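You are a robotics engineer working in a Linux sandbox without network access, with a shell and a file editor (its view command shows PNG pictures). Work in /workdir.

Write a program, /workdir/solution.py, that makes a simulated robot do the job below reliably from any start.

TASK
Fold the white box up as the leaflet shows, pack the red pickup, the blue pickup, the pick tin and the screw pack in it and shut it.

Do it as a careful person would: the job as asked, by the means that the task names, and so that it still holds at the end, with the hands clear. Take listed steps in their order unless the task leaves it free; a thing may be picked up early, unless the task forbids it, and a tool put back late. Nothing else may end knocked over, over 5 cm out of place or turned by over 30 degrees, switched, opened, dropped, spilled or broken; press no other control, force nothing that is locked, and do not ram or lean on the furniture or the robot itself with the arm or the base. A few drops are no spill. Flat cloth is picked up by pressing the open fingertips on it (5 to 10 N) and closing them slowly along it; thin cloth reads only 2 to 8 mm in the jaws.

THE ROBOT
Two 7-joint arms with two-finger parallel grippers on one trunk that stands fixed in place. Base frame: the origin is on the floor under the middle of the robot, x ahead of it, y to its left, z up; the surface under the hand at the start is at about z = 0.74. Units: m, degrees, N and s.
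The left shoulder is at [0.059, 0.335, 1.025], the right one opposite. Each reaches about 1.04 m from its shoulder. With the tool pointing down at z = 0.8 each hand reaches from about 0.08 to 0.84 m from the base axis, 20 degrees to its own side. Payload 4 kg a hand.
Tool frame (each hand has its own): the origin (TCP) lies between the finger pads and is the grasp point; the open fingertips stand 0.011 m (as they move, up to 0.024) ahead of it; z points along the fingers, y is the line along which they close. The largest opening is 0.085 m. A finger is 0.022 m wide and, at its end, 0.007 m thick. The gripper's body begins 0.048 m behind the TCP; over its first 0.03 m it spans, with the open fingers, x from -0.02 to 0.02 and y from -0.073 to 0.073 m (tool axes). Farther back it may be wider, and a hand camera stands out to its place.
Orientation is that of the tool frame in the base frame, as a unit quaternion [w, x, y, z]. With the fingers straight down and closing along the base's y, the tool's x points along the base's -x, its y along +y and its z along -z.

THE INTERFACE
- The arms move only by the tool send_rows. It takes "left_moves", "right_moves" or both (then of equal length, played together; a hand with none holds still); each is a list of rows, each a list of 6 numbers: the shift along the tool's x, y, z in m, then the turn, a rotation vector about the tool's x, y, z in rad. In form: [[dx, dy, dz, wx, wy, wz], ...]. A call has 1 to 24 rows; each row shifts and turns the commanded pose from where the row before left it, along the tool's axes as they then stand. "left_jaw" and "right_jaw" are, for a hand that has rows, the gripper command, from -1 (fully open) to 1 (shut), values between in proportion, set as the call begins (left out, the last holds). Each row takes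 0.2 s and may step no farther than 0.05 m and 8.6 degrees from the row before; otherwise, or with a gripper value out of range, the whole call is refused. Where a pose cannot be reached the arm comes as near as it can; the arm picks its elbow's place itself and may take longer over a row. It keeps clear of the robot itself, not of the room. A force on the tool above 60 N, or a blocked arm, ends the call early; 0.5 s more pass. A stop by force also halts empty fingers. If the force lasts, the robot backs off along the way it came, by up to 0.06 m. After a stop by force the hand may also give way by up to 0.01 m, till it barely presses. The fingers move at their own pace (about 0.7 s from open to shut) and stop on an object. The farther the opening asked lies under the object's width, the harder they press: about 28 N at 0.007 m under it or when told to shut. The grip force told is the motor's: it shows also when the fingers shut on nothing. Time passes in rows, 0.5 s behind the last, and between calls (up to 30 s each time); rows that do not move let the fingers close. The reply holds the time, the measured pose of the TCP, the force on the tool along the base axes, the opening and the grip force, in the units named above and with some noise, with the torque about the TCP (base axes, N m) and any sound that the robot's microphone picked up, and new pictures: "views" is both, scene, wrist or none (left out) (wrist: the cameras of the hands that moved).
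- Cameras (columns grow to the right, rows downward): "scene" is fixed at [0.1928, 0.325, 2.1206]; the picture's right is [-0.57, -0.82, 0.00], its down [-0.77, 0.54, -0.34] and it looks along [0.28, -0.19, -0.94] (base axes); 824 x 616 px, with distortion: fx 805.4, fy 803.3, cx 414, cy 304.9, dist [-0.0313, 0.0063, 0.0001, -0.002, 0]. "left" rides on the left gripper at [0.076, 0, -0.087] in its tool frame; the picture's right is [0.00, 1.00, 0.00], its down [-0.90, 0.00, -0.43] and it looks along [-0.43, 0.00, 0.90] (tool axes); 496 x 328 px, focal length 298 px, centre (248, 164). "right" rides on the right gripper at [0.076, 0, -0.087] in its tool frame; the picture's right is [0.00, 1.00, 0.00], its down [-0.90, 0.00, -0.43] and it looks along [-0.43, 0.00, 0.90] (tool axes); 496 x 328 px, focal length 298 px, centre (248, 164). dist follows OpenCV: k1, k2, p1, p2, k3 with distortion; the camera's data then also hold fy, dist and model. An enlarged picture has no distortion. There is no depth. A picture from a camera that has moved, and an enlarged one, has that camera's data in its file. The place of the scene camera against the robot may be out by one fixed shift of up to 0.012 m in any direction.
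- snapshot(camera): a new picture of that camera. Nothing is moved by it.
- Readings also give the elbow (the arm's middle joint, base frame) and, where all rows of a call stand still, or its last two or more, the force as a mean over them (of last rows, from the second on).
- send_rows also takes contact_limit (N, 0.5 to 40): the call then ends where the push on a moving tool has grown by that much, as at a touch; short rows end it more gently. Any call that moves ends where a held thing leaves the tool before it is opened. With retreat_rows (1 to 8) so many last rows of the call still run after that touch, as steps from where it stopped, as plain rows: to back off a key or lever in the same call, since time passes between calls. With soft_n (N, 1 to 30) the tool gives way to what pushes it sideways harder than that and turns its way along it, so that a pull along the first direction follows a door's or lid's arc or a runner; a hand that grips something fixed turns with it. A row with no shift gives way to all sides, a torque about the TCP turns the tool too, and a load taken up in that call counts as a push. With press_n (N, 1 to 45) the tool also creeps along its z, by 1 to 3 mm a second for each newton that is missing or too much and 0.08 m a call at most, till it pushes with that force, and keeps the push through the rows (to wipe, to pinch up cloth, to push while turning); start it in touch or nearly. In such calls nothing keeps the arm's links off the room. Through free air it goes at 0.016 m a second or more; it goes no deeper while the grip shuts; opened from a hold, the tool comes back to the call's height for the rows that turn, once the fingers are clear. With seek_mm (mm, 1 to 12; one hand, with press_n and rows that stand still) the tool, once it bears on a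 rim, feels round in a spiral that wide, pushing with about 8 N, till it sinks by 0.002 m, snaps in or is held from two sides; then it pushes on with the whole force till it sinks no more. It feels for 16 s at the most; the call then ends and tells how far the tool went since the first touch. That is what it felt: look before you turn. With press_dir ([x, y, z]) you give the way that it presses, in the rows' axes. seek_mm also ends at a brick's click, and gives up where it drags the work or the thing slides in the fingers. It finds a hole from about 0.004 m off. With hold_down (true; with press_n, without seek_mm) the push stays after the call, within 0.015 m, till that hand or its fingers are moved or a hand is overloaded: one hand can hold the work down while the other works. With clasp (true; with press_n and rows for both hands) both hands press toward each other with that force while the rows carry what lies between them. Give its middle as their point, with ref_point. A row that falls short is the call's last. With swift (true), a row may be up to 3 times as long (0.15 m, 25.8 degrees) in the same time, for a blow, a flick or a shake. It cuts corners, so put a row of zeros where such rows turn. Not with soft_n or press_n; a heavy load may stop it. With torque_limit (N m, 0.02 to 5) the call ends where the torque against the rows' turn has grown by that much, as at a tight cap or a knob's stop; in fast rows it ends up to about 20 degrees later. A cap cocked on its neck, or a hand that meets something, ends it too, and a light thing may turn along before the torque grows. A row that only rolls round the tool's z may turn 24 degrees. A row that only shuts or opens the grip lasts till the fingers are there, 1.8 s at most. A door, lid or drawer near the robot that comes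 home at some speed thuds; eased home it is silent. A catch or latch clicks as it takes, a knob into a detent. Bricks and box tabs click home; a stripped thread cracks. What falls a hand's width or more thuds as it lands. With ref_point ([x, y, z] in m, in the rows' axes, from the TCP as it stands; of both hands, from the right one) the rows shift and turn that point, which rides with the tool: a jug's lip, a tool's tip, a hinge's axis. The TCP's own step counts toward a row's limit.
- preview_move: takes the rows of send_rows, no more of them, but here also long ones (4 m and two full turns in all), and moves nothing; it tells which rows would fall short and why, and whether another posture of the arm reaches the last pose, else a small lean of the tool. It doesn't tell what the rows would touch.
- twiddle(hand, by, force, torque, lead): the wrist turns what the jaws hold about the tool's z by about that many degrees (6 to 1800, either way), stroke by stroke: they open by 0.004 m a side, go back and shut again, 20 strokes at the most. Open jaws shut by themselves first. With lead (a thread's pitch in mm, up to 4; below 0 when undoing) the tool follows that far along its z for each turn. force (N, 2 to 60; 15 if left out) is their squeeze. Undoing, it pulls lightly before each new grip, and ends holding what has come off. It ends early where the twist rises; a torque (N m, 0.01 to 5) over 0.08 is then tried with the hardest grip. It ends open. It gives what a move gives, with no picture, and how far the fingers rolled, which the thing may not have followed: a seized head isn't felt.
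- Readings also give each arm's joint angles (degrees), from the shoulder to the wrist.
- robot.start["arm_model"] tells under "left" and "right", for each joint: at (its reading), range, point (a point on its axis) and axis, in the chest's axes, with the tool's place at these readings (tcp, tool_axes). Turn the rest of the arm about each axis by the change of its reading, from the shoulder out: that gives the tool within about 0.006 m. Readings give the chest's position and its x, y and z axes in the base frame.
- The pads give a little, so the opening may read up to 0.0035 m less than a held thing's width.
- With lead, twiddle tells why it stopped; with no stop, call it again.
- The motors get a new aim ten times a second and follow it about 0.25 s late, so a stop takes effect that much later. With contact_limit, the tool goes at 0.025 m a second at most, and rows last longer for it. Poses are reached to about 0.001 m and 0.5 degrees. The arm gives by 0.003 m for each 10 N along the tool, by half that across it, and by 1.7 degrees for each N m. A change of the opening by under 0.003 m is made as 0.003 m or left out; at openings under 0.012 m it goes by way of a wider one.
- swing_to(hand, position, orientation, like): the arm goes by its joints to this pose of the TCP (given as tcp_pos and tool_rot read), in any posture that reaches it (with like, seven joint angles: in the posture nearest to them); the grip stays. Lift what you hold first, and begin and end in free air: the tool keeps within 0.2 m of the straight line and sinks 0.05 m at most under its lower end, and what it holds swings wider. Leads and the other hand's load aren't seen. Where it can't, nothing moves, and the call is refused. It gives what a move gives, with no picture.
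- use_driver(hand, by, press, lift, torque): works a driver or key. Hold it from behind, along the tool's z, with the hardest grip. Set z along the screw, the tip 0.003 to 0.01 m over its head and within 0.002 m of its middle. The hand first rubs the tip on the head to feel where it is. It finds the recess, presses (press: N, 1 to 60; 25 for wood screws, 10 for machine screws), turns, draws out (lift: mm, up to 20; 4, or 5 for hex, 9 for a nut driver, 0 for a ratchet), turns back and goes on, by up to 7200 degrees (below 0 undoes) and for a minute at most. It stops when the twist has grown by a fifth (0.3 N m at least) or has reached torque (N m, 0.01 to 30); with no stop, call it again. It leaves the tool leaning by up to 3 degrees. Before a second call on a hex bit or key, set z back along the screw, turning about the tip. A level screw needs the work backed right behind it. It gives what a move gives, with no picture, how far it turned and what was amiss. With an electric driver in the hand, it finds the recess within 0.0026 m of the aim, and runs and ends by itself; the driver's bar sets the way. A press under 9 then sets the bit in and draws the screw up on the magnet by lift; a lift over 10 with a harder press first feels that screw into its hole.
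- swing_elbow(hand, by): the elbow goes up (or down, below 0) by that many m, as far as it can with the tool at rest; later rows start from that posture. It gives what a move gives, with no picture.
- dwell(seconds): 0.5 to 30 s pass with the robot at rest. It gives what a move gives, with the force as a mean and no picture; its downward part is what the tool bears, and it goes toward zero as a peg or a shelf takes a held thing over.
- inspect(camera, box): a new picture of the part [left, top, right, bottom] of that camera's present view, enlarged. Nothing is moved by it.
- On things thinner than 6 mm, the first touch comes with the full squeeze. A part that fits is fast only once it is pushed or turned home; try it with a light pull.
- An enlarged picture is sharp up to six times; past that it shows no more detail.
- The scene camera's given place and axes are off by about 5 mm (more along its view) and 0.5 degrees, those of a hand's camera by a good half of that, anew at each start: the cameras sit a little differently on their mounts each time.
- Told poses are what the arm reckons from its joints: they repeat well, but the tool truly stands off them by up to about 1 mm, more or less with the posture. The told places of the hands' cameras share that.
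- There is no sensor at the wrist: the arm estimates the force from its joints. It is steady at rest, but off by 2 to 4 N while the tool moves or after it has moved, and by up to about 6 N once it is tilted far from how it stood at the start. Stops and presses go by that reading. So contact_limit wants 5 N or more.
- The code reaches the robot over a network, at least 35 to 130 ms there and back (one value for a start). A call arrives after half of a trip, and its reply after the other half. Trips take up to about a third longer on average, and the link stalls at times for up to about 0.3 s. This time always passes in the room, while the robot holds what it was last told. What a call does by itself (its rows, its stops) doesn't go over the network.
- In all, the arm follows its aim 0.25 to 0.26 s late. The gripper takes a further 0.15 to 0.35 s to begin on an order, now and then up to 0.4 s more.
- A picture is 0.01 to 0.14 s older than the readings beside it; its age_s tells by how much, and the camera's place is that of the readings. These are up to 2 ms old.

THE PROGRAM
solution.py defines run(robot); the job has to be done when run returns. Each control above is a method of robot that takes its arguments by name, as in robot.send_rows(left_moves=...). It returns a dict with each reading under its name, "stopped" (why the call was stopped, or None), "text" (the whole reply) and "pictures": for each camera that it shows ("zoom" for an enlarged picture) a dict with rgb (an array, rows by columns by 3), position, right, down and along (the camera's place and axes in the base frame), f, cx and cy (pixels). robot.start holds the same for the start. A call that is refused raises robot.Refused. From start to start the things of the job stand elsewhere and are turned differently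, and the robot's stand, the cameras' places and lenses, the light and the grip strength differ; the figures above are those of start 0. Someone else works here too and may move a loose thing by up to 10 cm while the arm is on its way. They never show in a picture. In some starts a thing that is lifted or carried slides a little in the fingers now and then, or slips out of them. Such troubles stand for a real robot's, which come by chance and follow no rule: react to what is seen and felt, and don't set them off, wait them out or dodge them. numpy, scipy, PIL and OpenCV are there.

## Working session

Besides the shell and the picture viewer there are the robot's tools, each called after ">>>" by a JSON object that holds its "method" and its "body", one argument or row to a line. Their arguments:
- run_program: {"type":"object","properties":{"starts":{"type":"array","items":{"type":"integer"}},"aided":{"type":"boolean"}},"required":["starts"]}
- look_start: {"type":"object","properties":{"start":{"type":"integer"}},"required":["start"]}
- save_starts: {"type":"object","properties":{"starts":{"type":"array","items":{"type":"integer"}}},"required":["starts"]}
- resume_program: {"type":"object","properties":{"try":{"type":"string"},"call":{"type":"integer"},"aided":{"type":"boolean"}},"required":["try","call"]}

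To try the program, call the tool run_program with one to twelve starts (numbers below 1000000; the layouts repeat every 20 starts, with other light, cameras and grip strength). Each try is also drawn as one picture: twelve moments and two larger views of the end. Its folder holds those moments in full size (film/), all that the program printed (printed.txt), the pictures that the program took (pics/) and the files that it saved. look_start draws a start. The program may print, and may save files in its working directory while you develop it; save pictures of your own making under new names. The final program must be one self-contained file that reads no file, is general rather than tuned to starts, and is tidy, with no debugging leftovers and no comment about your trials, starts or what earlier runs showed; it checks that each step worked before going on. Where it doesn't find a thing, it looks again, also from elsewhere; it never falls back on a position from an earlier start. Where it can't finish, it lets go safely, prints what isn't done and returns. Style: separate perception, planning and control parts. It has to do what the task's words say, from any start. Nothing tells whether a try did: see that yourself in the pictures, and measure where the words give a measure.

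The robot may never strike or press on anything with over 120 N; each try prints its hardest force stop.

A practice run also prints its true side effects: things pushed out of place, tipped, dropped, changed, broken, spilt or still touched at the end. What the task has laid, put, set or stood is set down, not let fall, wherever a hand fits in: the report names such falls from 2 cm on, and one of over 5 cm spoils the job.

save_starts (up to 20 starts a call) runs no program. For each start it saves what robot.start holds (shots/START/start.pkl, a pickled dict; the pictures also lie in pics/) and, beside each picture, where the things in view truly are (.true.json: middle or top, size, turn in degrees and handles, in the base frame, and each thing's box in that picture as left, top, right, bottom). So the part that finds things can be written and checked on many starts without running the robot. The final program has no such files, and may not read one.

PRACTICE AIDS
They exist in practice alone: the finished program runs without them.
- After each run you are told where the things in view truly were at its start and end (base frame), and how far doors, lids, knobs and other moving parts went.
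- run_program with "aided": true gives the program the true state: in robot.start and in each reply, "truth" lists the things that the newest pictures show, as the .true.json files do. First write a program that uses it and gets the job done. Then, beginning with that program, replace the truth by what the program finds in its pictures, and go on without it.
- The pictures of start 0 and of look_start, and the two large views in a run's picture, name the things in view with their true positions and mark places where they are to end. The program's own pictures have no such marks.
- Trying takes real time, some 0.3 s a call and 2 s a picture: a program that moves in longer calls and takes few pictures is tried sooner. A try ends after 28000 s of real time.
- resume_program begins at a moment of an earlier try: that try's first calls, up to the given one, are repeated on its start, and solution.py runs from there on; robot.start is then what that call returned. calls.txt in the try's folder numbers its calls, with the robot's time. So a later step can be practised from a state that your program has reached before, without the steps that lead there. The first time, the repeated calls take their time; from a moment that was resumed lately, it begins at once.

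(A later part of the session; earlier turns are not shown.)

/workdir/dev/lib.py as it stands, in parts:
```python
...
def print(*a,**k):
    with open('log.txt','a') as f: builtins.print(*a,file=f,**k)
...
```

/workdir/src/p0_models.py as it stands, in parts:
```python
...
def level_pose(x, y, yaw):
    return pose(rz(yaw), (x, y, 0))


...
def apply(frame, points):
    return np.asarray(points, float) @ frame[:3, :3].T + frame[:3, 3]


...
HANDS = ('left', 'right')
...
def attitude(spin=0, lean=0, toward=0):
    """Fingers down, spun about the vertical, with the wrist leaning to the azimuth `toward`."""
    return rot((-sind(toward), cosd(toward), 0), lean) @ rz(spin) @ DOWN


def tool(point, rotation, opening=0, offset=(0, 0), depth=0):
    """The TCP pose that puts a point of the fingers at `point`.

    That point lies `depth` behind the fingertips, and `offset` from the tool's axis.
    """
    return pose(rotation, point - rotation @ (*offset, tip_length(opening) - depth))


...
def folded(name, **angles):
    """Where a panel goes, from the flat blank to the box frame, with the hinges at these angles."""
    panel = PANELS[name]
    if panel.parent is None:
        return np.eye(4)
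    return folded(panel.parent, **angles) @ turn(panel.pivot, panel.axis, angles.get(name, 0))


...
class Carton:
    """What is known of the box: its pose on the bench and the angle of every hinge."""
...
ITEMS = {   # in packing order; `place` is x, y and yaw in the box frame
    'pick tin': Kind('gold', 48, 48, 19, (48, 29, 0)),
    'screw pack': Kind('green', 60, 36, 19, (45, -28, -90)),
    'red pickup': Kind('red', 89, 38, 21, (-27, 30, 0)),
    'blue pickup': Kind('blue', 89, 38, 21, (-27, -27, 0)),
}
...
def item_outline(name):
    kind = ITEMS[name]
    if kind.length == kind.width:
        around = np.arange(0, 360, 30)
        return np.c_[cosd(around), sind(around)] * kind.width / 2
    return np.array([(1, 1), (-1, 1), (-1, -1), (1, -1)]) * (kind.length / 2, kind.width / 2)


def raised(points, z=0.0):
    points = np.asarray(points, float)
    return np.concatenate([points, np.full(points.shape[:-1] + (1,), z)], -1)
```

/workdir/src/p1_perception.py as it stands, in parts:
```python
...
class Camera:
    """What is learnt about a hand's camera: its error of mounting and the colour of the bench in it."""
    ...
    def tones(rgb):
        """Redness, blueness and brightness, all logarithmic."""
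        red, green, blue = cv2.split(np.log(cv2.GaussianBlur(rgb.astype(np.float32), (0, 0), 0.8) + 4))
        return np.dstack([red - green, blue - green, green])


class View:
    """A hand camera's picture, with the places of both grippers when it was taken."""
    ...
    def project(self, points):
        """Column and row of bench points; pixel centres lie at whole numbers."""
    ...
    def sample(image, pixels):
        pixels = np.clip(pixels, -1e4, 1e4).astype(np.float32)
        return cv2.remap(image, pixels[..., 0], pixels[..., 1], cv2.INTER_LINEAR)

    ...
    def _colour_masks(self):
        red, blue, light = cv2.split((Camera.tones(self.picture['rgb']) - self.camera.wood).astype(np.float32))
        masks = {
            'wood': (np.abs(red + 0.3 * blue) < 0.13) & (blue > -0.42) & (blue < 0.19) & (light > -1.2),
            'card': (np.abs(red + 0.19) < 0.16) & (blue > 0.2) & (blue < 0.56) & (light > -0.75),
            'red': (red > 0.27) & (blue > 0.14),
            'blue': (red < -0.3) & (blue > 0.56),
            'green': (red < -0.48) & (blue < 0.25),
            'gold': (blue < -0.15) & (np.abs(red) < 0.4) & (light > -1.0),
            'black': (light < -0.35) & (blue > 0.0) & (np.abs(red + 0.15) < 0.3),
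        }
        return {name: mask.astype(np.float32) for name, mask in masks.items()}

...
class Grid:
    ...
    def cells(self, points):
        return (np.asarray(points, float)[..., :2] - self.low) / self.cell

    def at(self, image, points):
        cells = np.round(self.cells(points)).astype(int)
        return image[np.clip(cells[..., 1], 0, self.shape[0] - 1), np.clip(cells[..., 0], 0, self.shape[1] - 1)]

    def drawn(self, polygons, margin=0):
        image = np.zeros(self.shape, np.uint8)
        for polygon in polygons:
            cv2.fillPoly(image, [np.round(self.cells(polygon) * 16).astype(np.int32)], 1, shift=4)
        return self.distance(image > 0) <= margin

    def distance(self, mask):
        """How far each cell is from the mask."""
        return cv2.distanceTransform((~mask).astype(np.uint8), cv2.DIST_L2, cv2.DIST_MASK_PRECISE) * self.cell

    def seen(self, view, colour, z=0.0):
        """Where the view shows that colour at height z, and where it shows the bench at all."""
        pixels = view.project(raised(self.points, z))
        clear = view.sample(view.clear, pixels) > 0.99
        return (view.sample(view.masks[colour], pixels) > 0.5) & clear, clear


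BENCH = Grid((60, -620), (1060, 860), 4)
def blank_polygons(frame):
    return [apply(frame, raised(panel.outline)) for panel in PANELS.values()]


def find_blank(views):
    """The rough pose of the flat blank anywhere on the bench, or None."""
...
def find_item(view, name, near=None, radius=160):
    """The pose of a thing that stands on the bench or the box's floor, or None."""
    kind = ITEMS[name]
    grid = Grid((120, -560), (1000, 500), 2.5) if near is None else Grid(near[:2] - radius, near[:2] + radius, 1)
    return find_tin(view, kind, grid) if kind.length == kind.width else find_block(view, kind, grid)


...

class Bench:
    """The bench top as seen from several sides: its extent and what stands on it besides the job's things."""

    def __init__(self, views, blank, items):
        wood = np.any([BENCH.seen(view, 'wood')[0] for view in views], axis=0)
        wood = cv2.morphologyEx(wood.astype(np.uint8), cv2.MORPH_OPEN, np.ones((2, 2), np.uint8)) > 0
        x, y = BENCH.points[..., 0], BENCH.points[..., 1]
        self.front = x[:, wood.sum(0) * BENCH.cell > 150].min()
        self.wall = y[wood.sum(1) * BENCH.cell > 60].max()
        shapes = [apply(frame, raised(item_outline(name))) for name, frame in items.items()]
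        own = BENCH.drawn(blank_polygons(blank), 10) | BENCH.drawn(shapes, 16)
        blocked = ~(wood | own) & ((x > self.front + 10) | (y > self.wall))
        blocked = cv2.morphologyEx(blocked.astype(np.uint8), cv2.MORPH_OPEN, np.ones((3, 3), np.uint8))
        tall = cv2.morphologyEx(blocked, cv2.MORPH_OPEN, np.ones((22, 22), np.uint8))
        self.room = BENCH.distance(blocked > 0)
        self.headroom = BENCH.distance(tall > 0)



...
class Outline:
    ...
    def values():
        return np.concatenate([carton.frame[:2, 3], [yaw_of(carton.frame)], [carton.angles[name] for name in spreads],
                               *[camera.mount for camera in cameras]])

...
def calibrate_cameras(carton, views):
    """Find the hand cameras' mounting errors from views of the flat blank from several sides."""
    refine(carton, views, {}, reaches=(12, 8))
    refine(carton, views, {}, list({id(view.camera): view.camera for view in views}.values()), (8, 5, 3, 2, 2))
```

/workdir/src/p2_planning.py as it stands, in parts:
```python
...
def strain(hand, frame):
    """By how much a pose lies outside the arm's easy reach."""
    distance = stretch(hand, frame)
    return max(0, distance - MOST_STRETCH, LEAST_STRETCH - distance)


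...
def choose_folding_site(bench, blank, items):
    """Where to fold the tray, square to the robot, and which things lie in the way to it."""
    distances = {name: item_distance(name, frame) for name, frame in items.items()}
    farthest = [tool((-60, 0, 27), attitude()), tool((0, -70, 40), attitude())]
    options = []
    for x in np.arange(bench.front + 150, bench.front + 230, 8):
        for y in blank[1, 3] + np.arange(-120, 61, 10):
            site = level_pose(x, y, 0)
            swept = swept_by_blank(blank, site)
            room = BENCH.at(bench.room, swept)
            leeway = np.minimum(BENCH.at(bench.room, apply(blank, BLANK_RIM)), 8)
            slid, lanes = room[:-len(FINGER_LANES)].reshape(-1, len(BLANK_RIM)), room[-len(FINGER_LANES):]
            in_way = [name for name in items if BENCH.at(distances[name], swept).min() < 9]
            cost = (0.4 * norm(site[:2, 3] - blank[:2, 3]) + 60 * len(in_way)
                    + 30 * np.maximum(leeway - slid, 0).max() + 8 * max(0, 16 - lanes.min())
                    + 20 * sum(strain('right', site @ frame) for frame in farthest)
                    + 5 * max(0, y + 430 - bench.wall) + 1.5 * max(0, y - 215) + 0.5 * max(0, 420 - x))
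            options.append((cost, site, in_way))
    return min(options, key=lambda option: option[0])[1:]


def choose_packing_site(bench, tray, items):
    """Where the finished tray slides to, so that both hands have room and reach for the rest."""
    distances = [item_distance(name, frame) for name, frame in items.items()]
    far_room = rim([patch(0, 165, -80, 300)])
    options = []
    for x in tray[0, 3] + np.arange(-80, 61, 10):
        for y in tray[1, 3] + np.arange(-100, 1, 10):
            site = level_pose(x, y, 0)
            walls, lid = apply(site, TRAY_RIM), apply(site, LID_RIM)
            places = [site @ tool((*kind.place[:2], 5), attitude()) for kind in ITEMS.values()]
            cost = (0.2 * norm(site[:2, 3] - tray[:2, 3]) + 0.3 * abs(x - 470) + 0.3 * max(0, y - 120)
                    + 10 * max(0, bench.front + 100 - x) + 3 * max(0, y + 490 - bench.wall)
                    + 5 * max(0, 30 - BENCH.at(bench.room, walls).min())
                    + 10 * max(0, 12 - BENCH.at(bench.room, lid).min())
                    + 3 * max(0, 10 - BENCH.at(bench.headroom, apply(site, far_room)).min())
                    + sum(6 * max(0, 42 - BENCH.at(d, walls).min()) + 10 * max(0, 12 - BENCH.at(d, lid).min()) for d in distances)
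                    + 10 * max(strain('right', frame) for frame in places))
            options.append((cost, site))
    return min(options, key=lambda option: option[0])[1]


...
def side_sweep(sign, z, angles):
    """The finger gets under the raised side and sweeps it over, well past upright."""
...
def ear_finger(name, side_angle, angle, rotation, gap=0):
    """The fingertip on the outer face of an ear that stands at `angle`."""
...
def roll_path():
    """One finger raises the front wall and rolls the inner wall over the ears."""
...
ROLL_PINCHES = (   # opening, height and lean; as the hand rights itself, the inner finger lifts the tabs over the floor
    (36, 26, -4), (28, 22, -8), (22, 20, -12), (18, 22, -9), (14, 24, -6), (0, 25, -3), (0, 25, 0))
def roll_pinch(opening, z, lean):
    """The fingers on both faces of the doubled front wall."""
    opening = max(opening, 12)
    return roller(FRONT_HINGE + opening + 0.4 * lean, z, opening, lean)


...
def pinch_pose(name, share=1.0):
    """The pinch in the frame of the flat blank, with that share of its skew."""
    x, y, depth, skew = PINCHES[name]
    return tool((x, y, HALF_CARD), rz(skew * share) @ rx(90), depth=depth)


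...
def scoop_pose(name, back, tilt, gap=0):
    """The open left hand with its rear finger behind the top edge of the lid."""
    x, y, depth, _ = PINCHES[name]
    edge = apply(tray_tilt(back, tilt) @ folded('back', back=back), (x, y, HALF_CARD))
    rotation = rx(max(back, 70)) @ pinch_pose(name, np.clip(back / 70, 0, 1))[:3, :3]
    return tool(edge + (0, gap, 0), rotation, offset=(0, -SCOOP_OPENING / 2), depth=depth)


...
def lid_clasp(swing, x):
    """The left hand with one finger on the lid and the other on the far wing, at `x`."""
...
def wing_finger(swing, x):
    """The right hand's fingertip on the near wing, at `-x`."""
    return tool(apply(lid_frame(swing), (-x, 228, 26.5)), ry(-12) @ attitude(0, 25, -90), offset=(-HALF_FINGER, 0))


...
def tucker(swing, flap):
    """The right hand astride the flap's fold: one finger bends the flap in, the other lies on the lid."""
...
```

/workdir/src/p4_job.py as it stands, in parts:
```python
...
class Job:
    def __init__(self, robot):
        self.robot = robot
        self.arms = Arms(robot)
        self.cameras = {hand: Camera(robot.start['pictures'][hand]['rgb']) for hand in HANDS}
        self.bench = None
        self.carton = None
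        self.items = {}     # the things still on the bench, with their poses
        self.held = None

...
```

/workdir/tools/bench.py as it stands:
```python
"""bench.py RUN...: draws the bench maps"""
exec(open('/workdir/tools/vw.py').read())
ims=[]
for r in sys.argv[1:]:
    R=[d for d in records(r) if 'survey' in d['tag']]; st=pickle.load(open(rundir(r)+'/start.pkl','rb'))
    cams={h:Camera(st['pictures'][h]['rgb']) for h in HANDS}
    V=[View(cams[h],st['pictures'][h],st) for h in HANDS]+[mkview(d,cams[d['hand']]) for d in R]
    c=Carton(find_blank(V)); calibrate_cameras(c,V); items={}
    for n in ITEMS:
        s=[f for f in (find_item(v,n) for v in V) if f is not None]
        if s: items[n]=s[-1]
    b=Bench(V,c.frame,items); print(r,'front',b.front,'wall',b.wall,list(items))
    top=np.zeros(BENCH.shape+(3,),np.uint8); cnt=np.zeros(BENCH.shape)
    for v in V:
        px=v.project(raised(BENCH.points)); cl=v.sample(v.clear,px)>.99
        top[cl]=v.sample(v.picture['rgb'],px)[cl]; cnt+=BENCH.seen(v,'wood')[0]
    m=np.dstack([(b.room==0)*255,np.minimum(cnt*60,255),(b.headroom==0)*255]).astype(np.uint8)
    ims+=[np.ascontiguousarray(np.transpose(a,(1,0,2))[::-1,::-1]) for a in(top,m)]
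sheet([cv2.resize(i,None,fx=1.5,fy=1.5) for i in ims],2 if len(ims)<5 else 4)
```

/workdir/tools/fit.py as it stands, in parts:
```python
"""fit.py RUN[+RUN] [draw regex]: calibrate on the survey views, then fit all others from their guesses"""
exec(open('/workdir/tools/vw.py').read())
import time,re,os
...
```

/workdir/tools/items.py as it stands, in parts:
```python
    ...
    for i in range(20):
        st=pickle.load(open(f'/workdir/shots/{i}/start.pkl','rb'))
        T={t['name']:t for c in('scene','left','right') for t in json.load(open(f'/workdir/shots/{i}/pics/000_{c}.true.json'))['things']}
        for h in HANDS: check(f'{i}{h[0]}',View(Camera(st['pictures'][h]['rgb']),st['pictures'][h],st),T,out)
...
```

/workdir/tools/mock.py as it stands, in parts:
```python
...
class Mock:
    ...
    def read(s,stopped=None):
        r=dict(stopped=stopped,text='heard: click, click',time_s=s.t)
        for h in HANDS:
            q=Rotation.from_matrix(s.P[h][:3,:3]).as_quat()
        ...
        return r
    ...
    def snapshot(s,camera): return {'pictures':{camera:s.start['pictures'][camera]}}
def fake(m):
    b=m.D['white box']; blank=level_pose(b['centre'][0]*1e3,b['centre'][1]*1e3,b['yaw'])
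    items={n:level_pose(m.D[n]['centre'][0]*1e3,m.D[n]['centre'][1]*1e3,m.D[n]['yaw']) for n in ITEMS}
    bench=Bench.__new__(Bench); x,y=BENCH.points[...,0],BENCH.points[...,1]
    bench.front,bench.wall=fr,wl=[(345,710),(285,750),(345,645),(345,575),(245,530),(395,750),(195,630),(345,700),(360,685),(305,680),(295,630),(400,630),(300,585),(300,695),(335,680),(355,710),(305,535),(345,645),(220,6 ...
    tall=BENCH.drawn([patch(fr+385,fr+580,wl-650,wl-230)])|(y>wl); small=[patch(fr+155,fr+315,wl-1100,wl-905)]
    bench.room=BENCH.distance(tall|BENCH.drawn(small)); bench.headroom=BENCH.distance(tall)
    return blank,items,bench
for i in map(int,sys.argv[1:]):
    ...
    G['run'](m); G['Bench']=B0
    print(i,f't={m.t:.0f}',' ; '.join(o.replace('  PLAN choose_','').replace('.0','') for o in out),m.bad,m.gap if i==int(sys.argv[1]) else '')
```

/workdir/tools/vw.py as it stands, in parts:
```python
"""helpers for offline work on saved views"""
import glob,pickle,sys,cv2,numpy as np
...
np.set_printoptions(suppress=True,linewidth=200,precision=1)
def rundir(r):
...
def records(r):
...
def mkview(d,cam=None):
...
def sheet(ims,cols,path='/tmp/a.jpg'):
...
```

View /tmp/a.jpg

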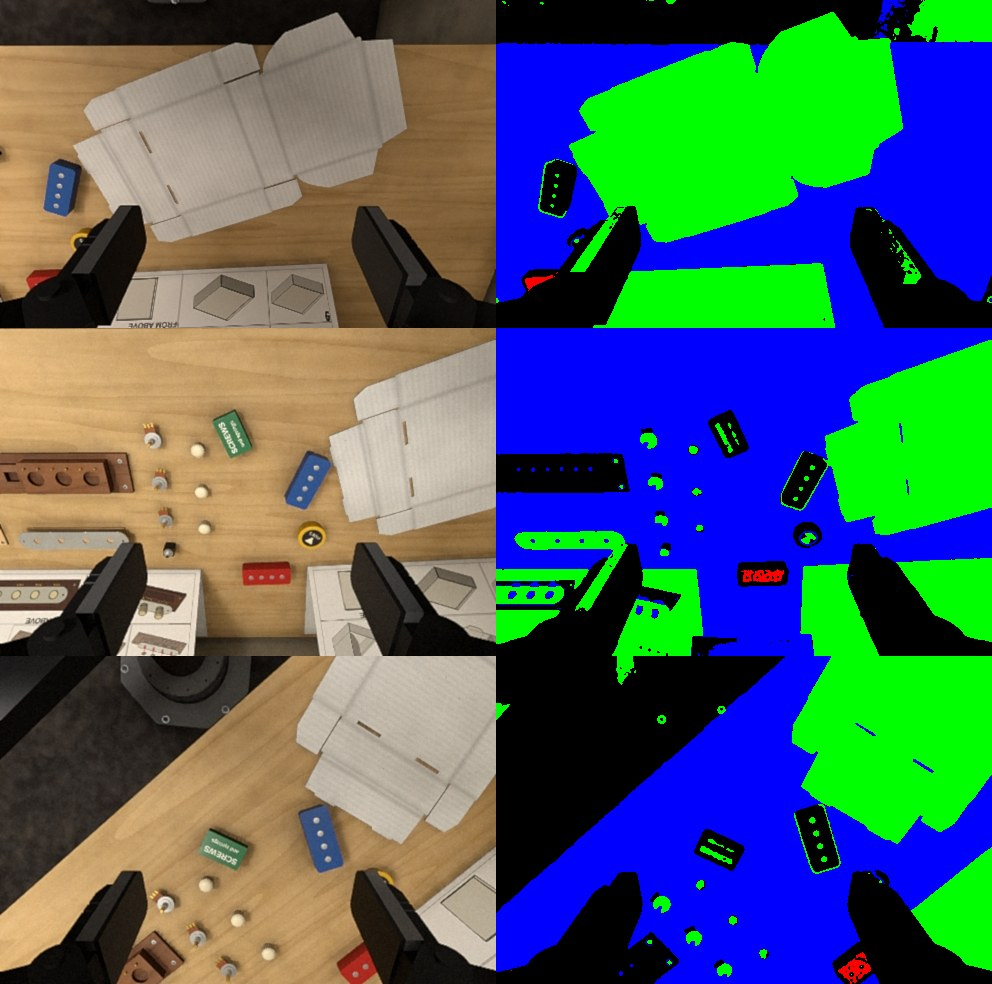

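```bash
cd /workdir && cat > tools/tones.py <<'E'
exec(open('/workdir/tools/vw.py').read())
import json
def views():
    for i in range(20):
        st=pickle.load(open(f'/workdir/shots/{i}/start.pkl','rb'))
        T={t['name']:t for c in('scene','left','right') for t in json.load(open(f'/workdir/shots/{i}/pics/000_{c}.true.json'))['things']}
        for h in HANDS: yield View(Camera(st['pictures'][h]['rgb']),st['pictures'][h],st),T
    for r in sys.argv[1:]:
        R=records(r); T={}
        for d in R:
            if 'survey' in d['tag']: T.update(d['truth'])
        for d in R:
            yield mkview(d),(T if 'survey' in d['tag'] or 'search' in d['tag'] else d['truth'])
N=900; H=np.zeros((N,N,4),np.float32); pts={n:[] for n in ITEMS}
def cell(t): return np.clip(((t[:,0]+1.5)/3*N),0,N-1).astype(int),np.clip(((1.8-t[:,1])/3*N),0,N-1).astype(int)
for v,T in views():
    t=Camera.tones(v.picture['rgb'])-v.camera.wood; other=(v.clear>0).astype(np.uint8)
    other[v.picture['rgb'].max(2)<45]=0
    for k,n in enumerate(ITEMS):
        if n not in T: other[:]=0; continue
        c=np.array(T[n]['centre'])*1000; F=level_pose(*c[:2],T[n]['yaw']); o=item_outline(n)
        px=v.project(np.r_[apply(F,raised(o*1.5,0)),apply(F,raised(o*1.5,25))]); cv2.fillConvexPoly(other,cv2.convexHull(np.clip(px,-2000,2000).astype(np.int32)),0)
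        if n!='pick tin':
            q=np.array([(x,y,ITEMS[n].height) for x in np.linspace(-.36,.36,6)*ITEMS[n].length for y in(-12,12)]); px=v.project(apply(F,q))
            ok=v.sample(v.clear,px[None])[0]>.99
            if ok.sum()>5: pts[n].append(np.median(t[px[ok,1].round().astype(int),px[ok,0].round().astype(int)],0))
    x,y=cell(t[other>0]); np.add.at(H[...,3],(y,x),1)
im=np.repeat((255-np.clip(np.log1p(H[...,3:])*45,0,230)).astype(np.uint8),3,2).copy()
for n,c in(('red pickup',(255,0,0)),('blue pickup',(0,0,255)),('screw pack',(0,170,0))):
    for x,y in zip(*cell(np.array(pts[n]))): cv2.circle(im,(int(x),int(y)),3,c,-1)
for a in np.arange(-1,1.6,.5):
    x,y=cell(np.array([[a,a]])); cv2.line(im,(int(x[0]),0),(int(x[0]),N),(255,200,120),1); cv2.line(im,(0,int(y[0])),(N,int(y[0])),(255,200,120),1); cv2.putText(im,f'{a}',(int(x[0]),N-5),0,.5,(0,0,0)); cv2.putText(im,f'{a}',(2,int(y[0])),0,.5,(0,0,0))
sheet([im],1)
E
python3 tools/tones.py 054.0 054.4 054.5 054.6 054.8 054.11 054.13 054.15 044
```

```text
(no output)
```

View /tmp/a.jpg

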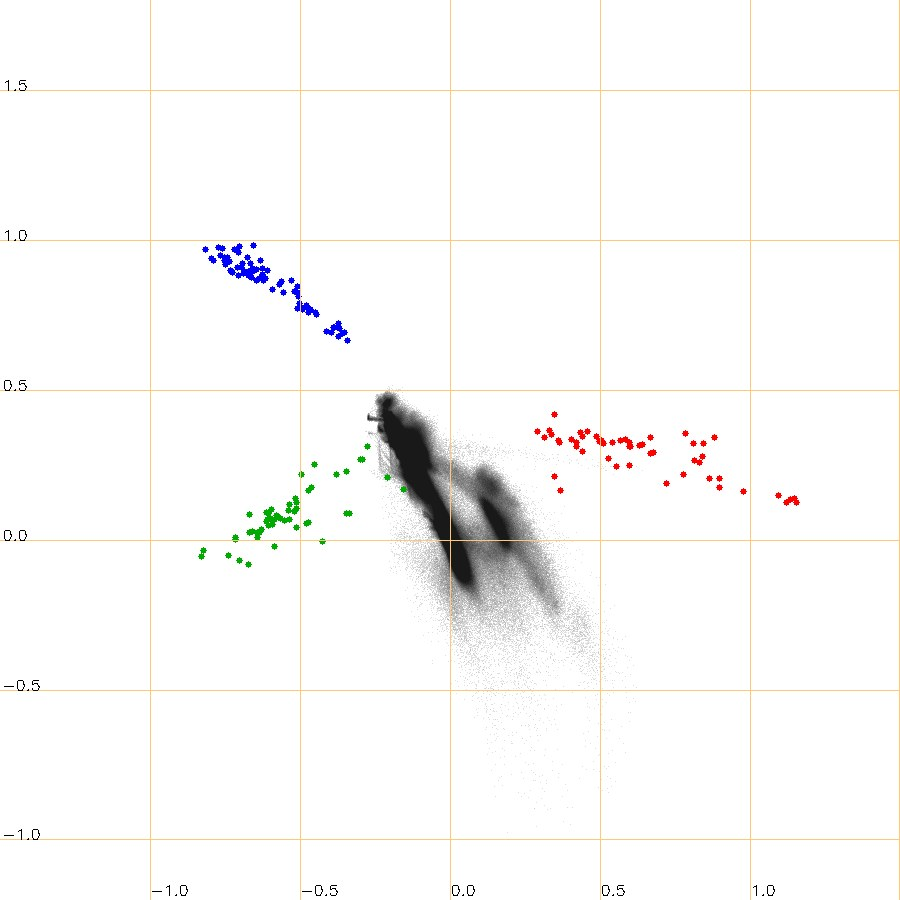

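```bash
cd /workdir && python3 - <<'E'
p='src/p1_perception.py'; s=open(p).read()
s=s.replace("""            'red': (red > 0.27) & (blue > 0.14),
            'blue': (red < -0.3) & (blue > 0.56),
            'green': (red < -0.48) & (blue < 0.25),
""","""            'red': (red + 0.62 * blue > 0.38) & (blue > -0.3) & (red > 0.1),
            'blue': (blue - 0.5 * red > 0.73) & (blue > 0.5),
            'green': (red + 0.4 * blue < -0.23) & (blue < 0.42),
""")
s=s.replace("""            'wood': (np.abs(red + 0.3 * blue) < 0.13) & (blue > -0.42) & (blue < 0.19) & (light > -1.2),
""","""            'wood': (np.abs(red + 0.3 * blue) < 0.11) & (blue > -0.42) & (blue < 0.13 + 0.2 * np.clip(light + 0.3, -0.3, 0.2)) & (light > -1.2),
""")
old=s[s.index("        wood = np.any([BENCH.seen"):s.index("        self.room = BENCH.distance")]
new='''        votes, seen = np.sum([BENCH.seen(view, 'wood') for view in views], axis=0)
        x, y = BENCH.points[..., 0], BENCH.points[..., 1]
        surely_wood = opened(votes > 0.55 * seen, 2)
        self.front = x[:, surely_wood.sum(0) * BENCH.cell > 150].min()
        self.wall = y[surely_wood.sum(1) * BENCH.cell > 100].max()
        shapes = [apply(frame, raised(item_outline(name))) for name, frame in items.items()]
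        own = BENCH.drawn(blank_polygons(blank), 10) | BENCH.drawn(shapes, 18)
        blocked = opened((~(surely_wood | own) & (x > self.front + 10)) | (y > self.wall), 2)
        tall = opened(blocked, 22)
'''
s=s.replace(old,new).replace("BENCH.distance(blocked > 0)","BENCH.distance(blocked)").replace("BENCH.distance(tall > 0)\n\n","BENCH.distance(tall)\n")
s=s.replace("class Bench:",'''def opened(mask, size):
    """The mask without its parts that are narrower than so many cells."""
    return cv2.morphologyEx(mask.astype(np.uint8), cv2.MORPH_OPEN, np.ones((size, size), np.uint8)) > 0


class Bench:''')
open(p,'w').write(s)
E
S="054.0 054.4 054.5 054.6 054.8 054.11 054.13 054.15"; python3 tools/items.py | tail -8; python3 tools/items.py $S 053 | grep -v "no-truth\|ERR"; python3 tools/bench.py $S | cut -c1-30
```

```text
0r screw pack ERR 12
0r blue pickup MISS
2r red pickup MISS
5r red pickup ERR 9
5r blue pickup ERR 8
8l blue pickup MISS
{'blue pickup': (18, np.float64(3.4), np.float64(8.2)), 'pick tin': (23, np.float64(2.9), np.float64(7.6)), 'screw pack': (20, np.float64(2.5), np.float64(11.8)), 'red pickup': (12, np.float64(2.7), np.float64(9.3))}
054.6:017_survey screw pack MISS
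054.6:025_survey screw pack MISS
054.13:015_survey pick tin MISS
054.13:025_survey screw pack MISS
054.13:032_survey blue pickup MISS
053:257_pick blue pickup MISS
{'pick tin': (43, np.float64(4.2), np.float64(9.9)), 'screw pack': (20, np.float64(3.1), np.float64(11.3)), 'red pickup': (23, np.float64(4.7), np.float64(10.2)), 'blue pickup': (31, np.float64(3.3), np.float64(9.8))}
054.0 front 352 wall 700 ['pic
054.4 front 252 wall 600 ['pic
054.5 front 404 wall 748 ['pic
054.6 front 204 wall 696 ['pic
054.8 front 352 wall 696 ['pic
054.11 front 404 wall 596 ['pi
054.13 front 304 wall 748 ['pi
054.15 front 352 wall 700 ['pi
```

View /tmp/a.jpg

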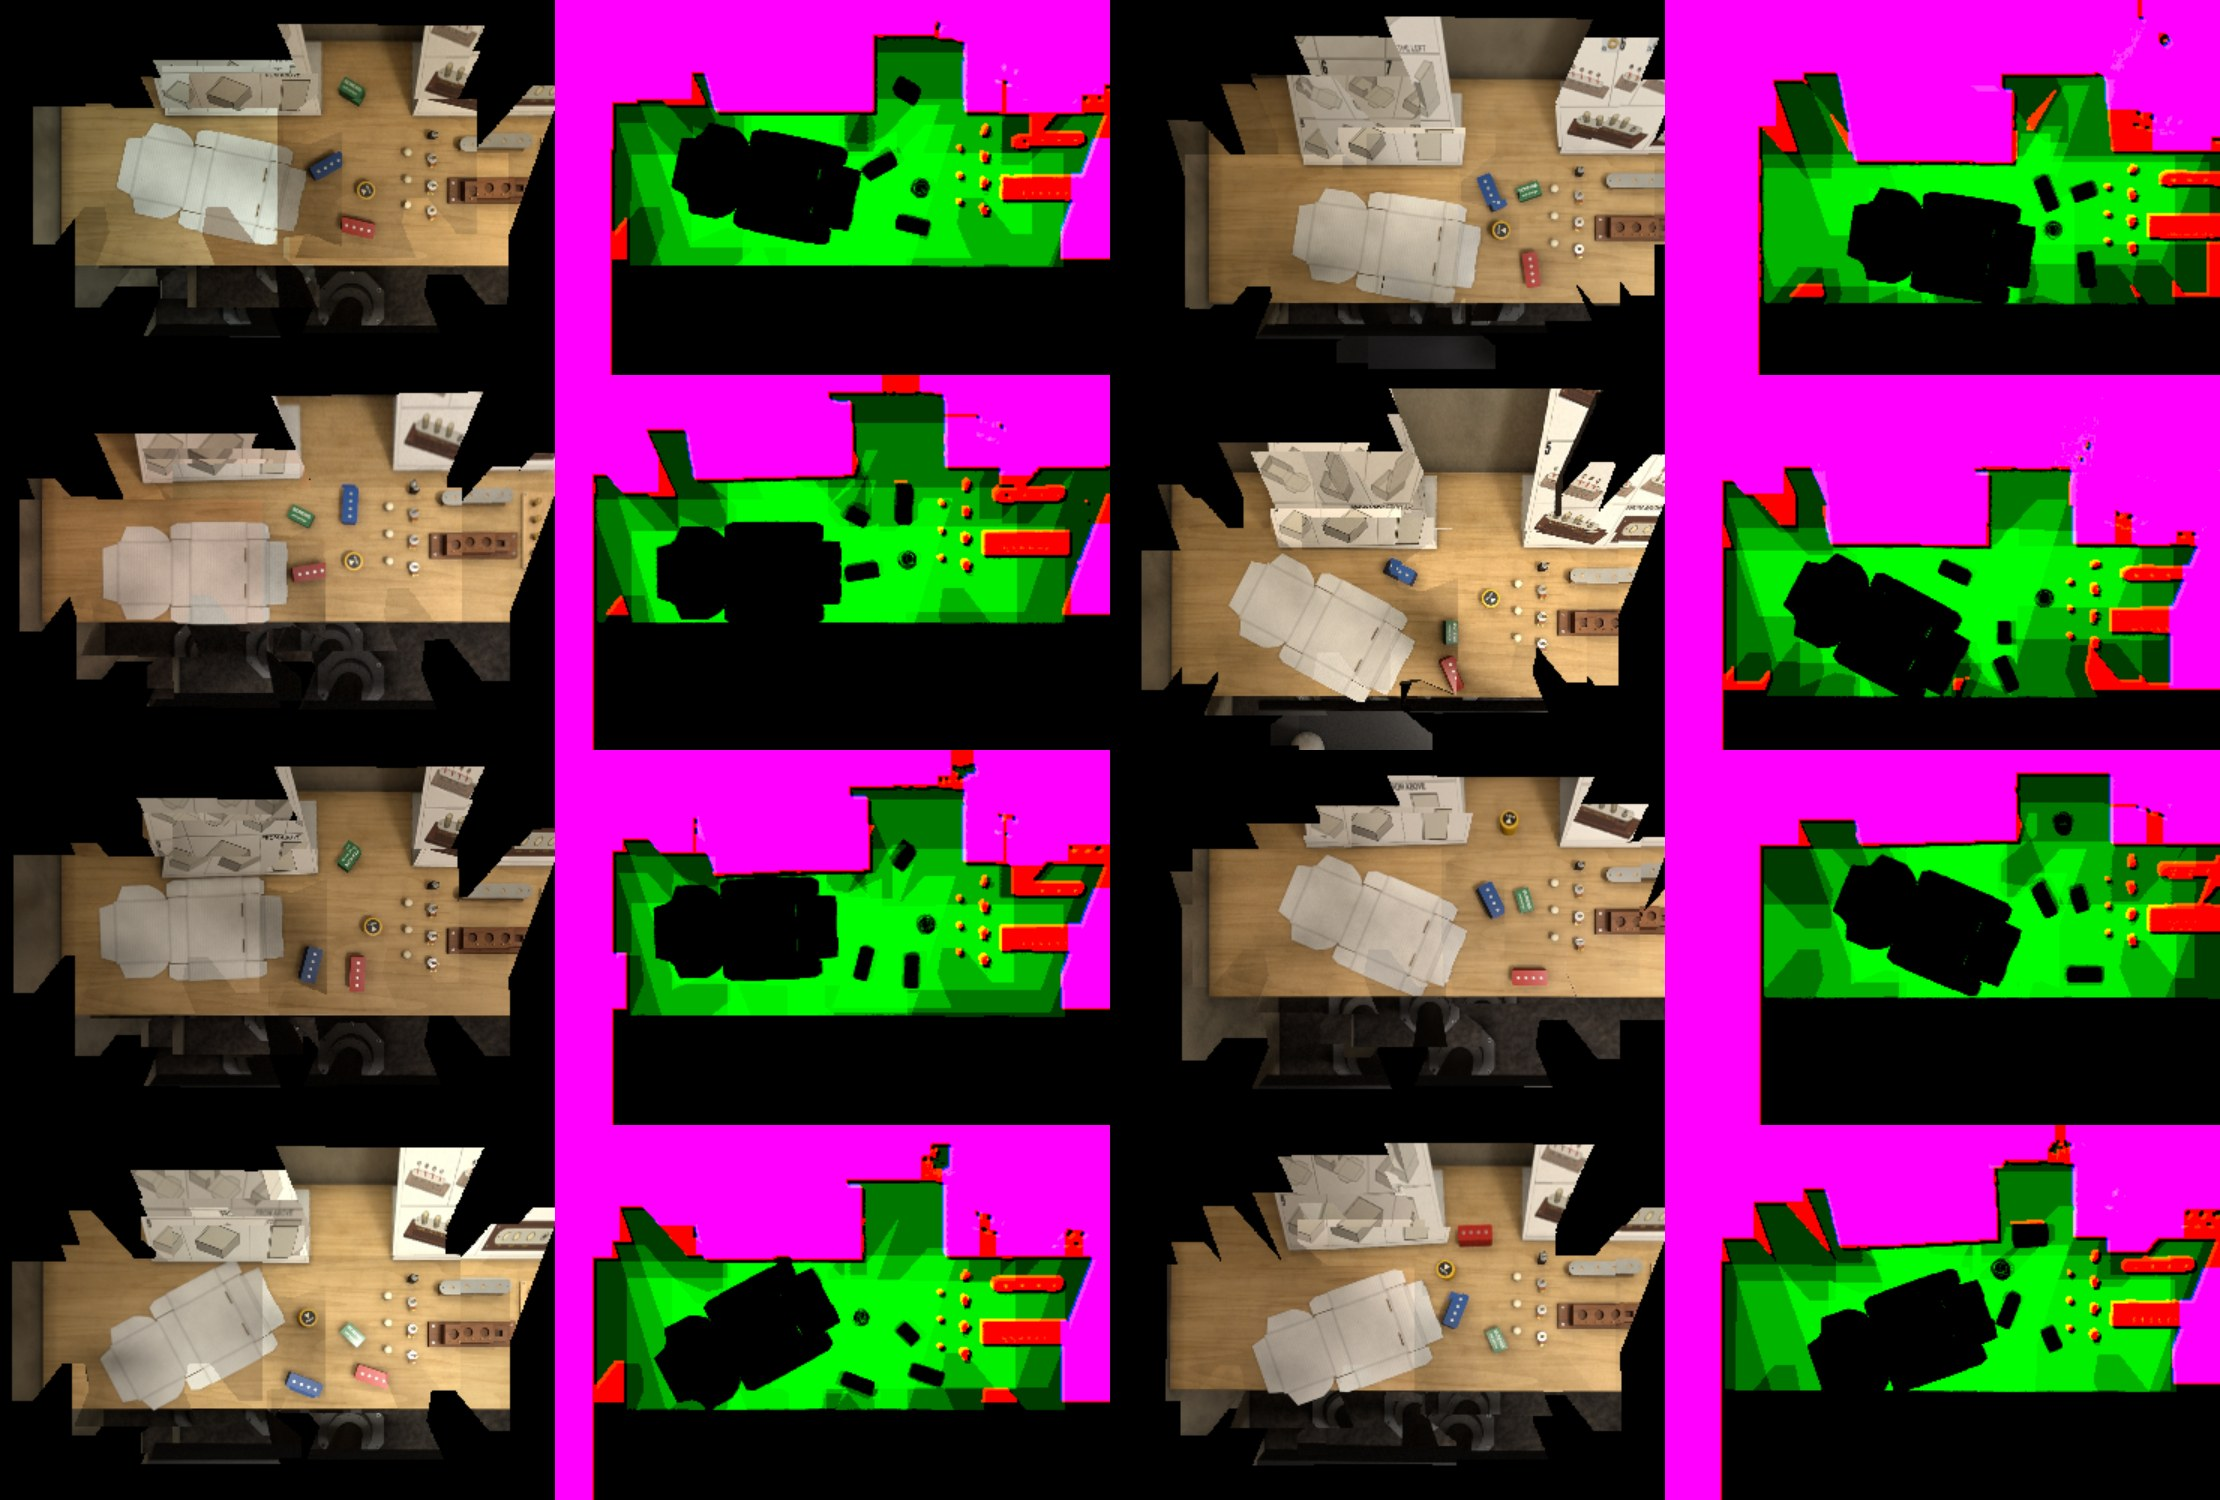

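```bash
cd /workdir && cat > tools/maps.py <<'E'
"""maps.py RUN.START...: saves dev/map<layout>.pkl from the survey of runs"""
exec(open('/workdir/tools/vw.py').read())
for r in sys.argv[1:]:
    R=[d for d in records(r) if 'survey' in d['tag']]; st=pickle.load(open(rundir(r)+'/start.pkl','rb'))
    cams={h:Camera(st['pictures'][h]['rgb']) for h in HANDS}
    V=[View(cams[h],st['pictures'][h],st) for h in HANDS]+[mkview(d,cams[d['hand']]) for d in R]
    c=Carton(find_blank(V)); calibrate_cameras(c,V); items={}
    for n in ITEMS:
        s=[f for f in (find_item(v,n) for v in V) if f is not None]
        if s: items[n]=s[-1]
    b=Bench(V,c.frame,items); k=int(rundir(r).split('start')[1])%20; print(k,b.front,b.wall,len(items),end='; ')
    pickle.dump((c.frame,items,b.__dict__),open(f'/workdir/dev/map{k}.pkl','wb'))
E
python3 tools/maps.py 054.0 054.4 054.5 054.6 054.8 054.11 054.13 054.15 044
python3 - <<'E'
p='/workdir/tools/mock.py'; s=open(p).read()
s=s.replace("def fake(m):\n","def fake(m):\n    if os.path.exists(f'/workdir/dev/map{m.i}.pkl'):\n        blank,items,d=pickle.load(open(f'/workdir/dev/map{m.i}.pkl','rb')); bench=Bench.__new__(Bench); bench.__dict__=d; return blank,items,bench\n")
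s=s.replace("' ; '.join(o.replace('  PLAN choose_','').replace('.0','') for o in out)","re.sub(r'\\.\\d|_site|front .*?wall \\d+','',' ; '.join(o.replace('  PLAN choose_','') for o in out))")
open(p,'w').write(s)
p='/workdir/src/p2_planning.py'; s=open(p).read()
s=s.replace("farthest = [tool((-60, 0, 27), attitude()), tool((0, -70, 40), attitude())]","farthest = [side_sweep(-1, 0, [147])[0], roll_pinch(*ROLL_PINCHES[2]), roll_path()[-1]]")
s=s.replace("""    options = []
    for x in tray[0, 3] + np.arange(-80, 61, 10):""","""    extremes = {
        'left': [scoop_pose('near_wing', 70, 0), folded('near_wing', back=86, near_wing=50) @ pinch_pose('near_wing'),
                 ear_finger('near_back_ear', 90, 0, attitude(180, 20, 60)), lid_clasp(156, 95), lid_clasp(116, 112)],
        'right': [tool((*kind.place[:2], 70), attitude()) for kind in ITEMS.values()] + [wing_finger(116, 114), tucker(155, 50)],
    }
    options = []
    for x in tray[0, 3] + np.arange(-80, 81, 10):""")
s=s.replace("""            places = [site @ tool((*kind.place[:2], 5), attitude()) for kind in ITEMS.values()]
""","").replace("+ 10 * max(strain('right', frame) for frame in places))","+ 15 * sum(max(strain(hand, site @ frame) for frame in extremes[hand]) for hand in HANDS))").replace("np.arange(-100, 1, 10)","np.arange(-140, 1, 10)")
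open(p,'w').write(s)
E
./mk && (python3 tools/mock.py 2 0 4 5 6 > /tmp/m1.txt 2>&1 & python3 tools/mock.py 8 11 13 15 > /tmp/m2.txt 2>&1; wait); cat /tmp/m1.txt /tmp/m2.txt | cut -c1-620
```

```text
0 352 700 4; 4 252 600 4; 5 404 748 4; 6 204 696 4; 8 352 696 4; 11 404 596 4; 13 304 748 4; 15 352 700 4; 2 352 648 4; 2 t=557 folding [502 155 0] [] from [502 145 -2]  ; packing [472 115 0] {} {'fold_side:1457': 4}
0 t=597 folding [526 211 0] ['blue pickup'] from [558 231 -12]  ; parking [648 -44 0] ; packing [476 121 0] ; parking [696 -128 0] {'pick:1642r': 738, 'carry:1657r': 739} 
4 t=561 folding [410 67 0] [] from [397 57 -8]  ; packing [450 67 0] {} 
5 t=600 folding [554 184 0] ['screw pack', 'red pickup'] from [530 274 0]  ; parking [468 -80 63] ; parking [480 -176 0] ; packing [504 124 0] {} 
6 t=576 folding [386 258 0] [] from [358 238 -27]  ; packing [396 208 0] ; parking [480 40 0] {} 
8 t=607 folding [534 202 0] ['blue pickup'] from [580 282 2]  ; parking [648 -56 0] ; packing [474 122 0] ; parking [696 -128 0] {} {'fold_side:1457': 4}
11 t=578 folding [570 100 0] [] from [569 100 -22]  ; packing [510 100 0] ; parking [648 -68 0] {'lead_wings_in:1726l': 732} 
13 t=597 folding [510 209 0] ['pick tin', 'blue pickup'] from [521 289 28]  ; parking [588 -56 0] ; parking [372 -32 0] ; packing [470 119 0] {} 
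15 t=580 folding [502 185 0] [] from [508 165 19]  ; packing [472 125 0] ; parking [696 -128 0] {'carry:1657r': 741, 'carry:1660r': 739, 'carry:1661r': 739, 'carry:1662r': 737, 'carry:1664r': 747, 'pick:1624r': 747} 
```

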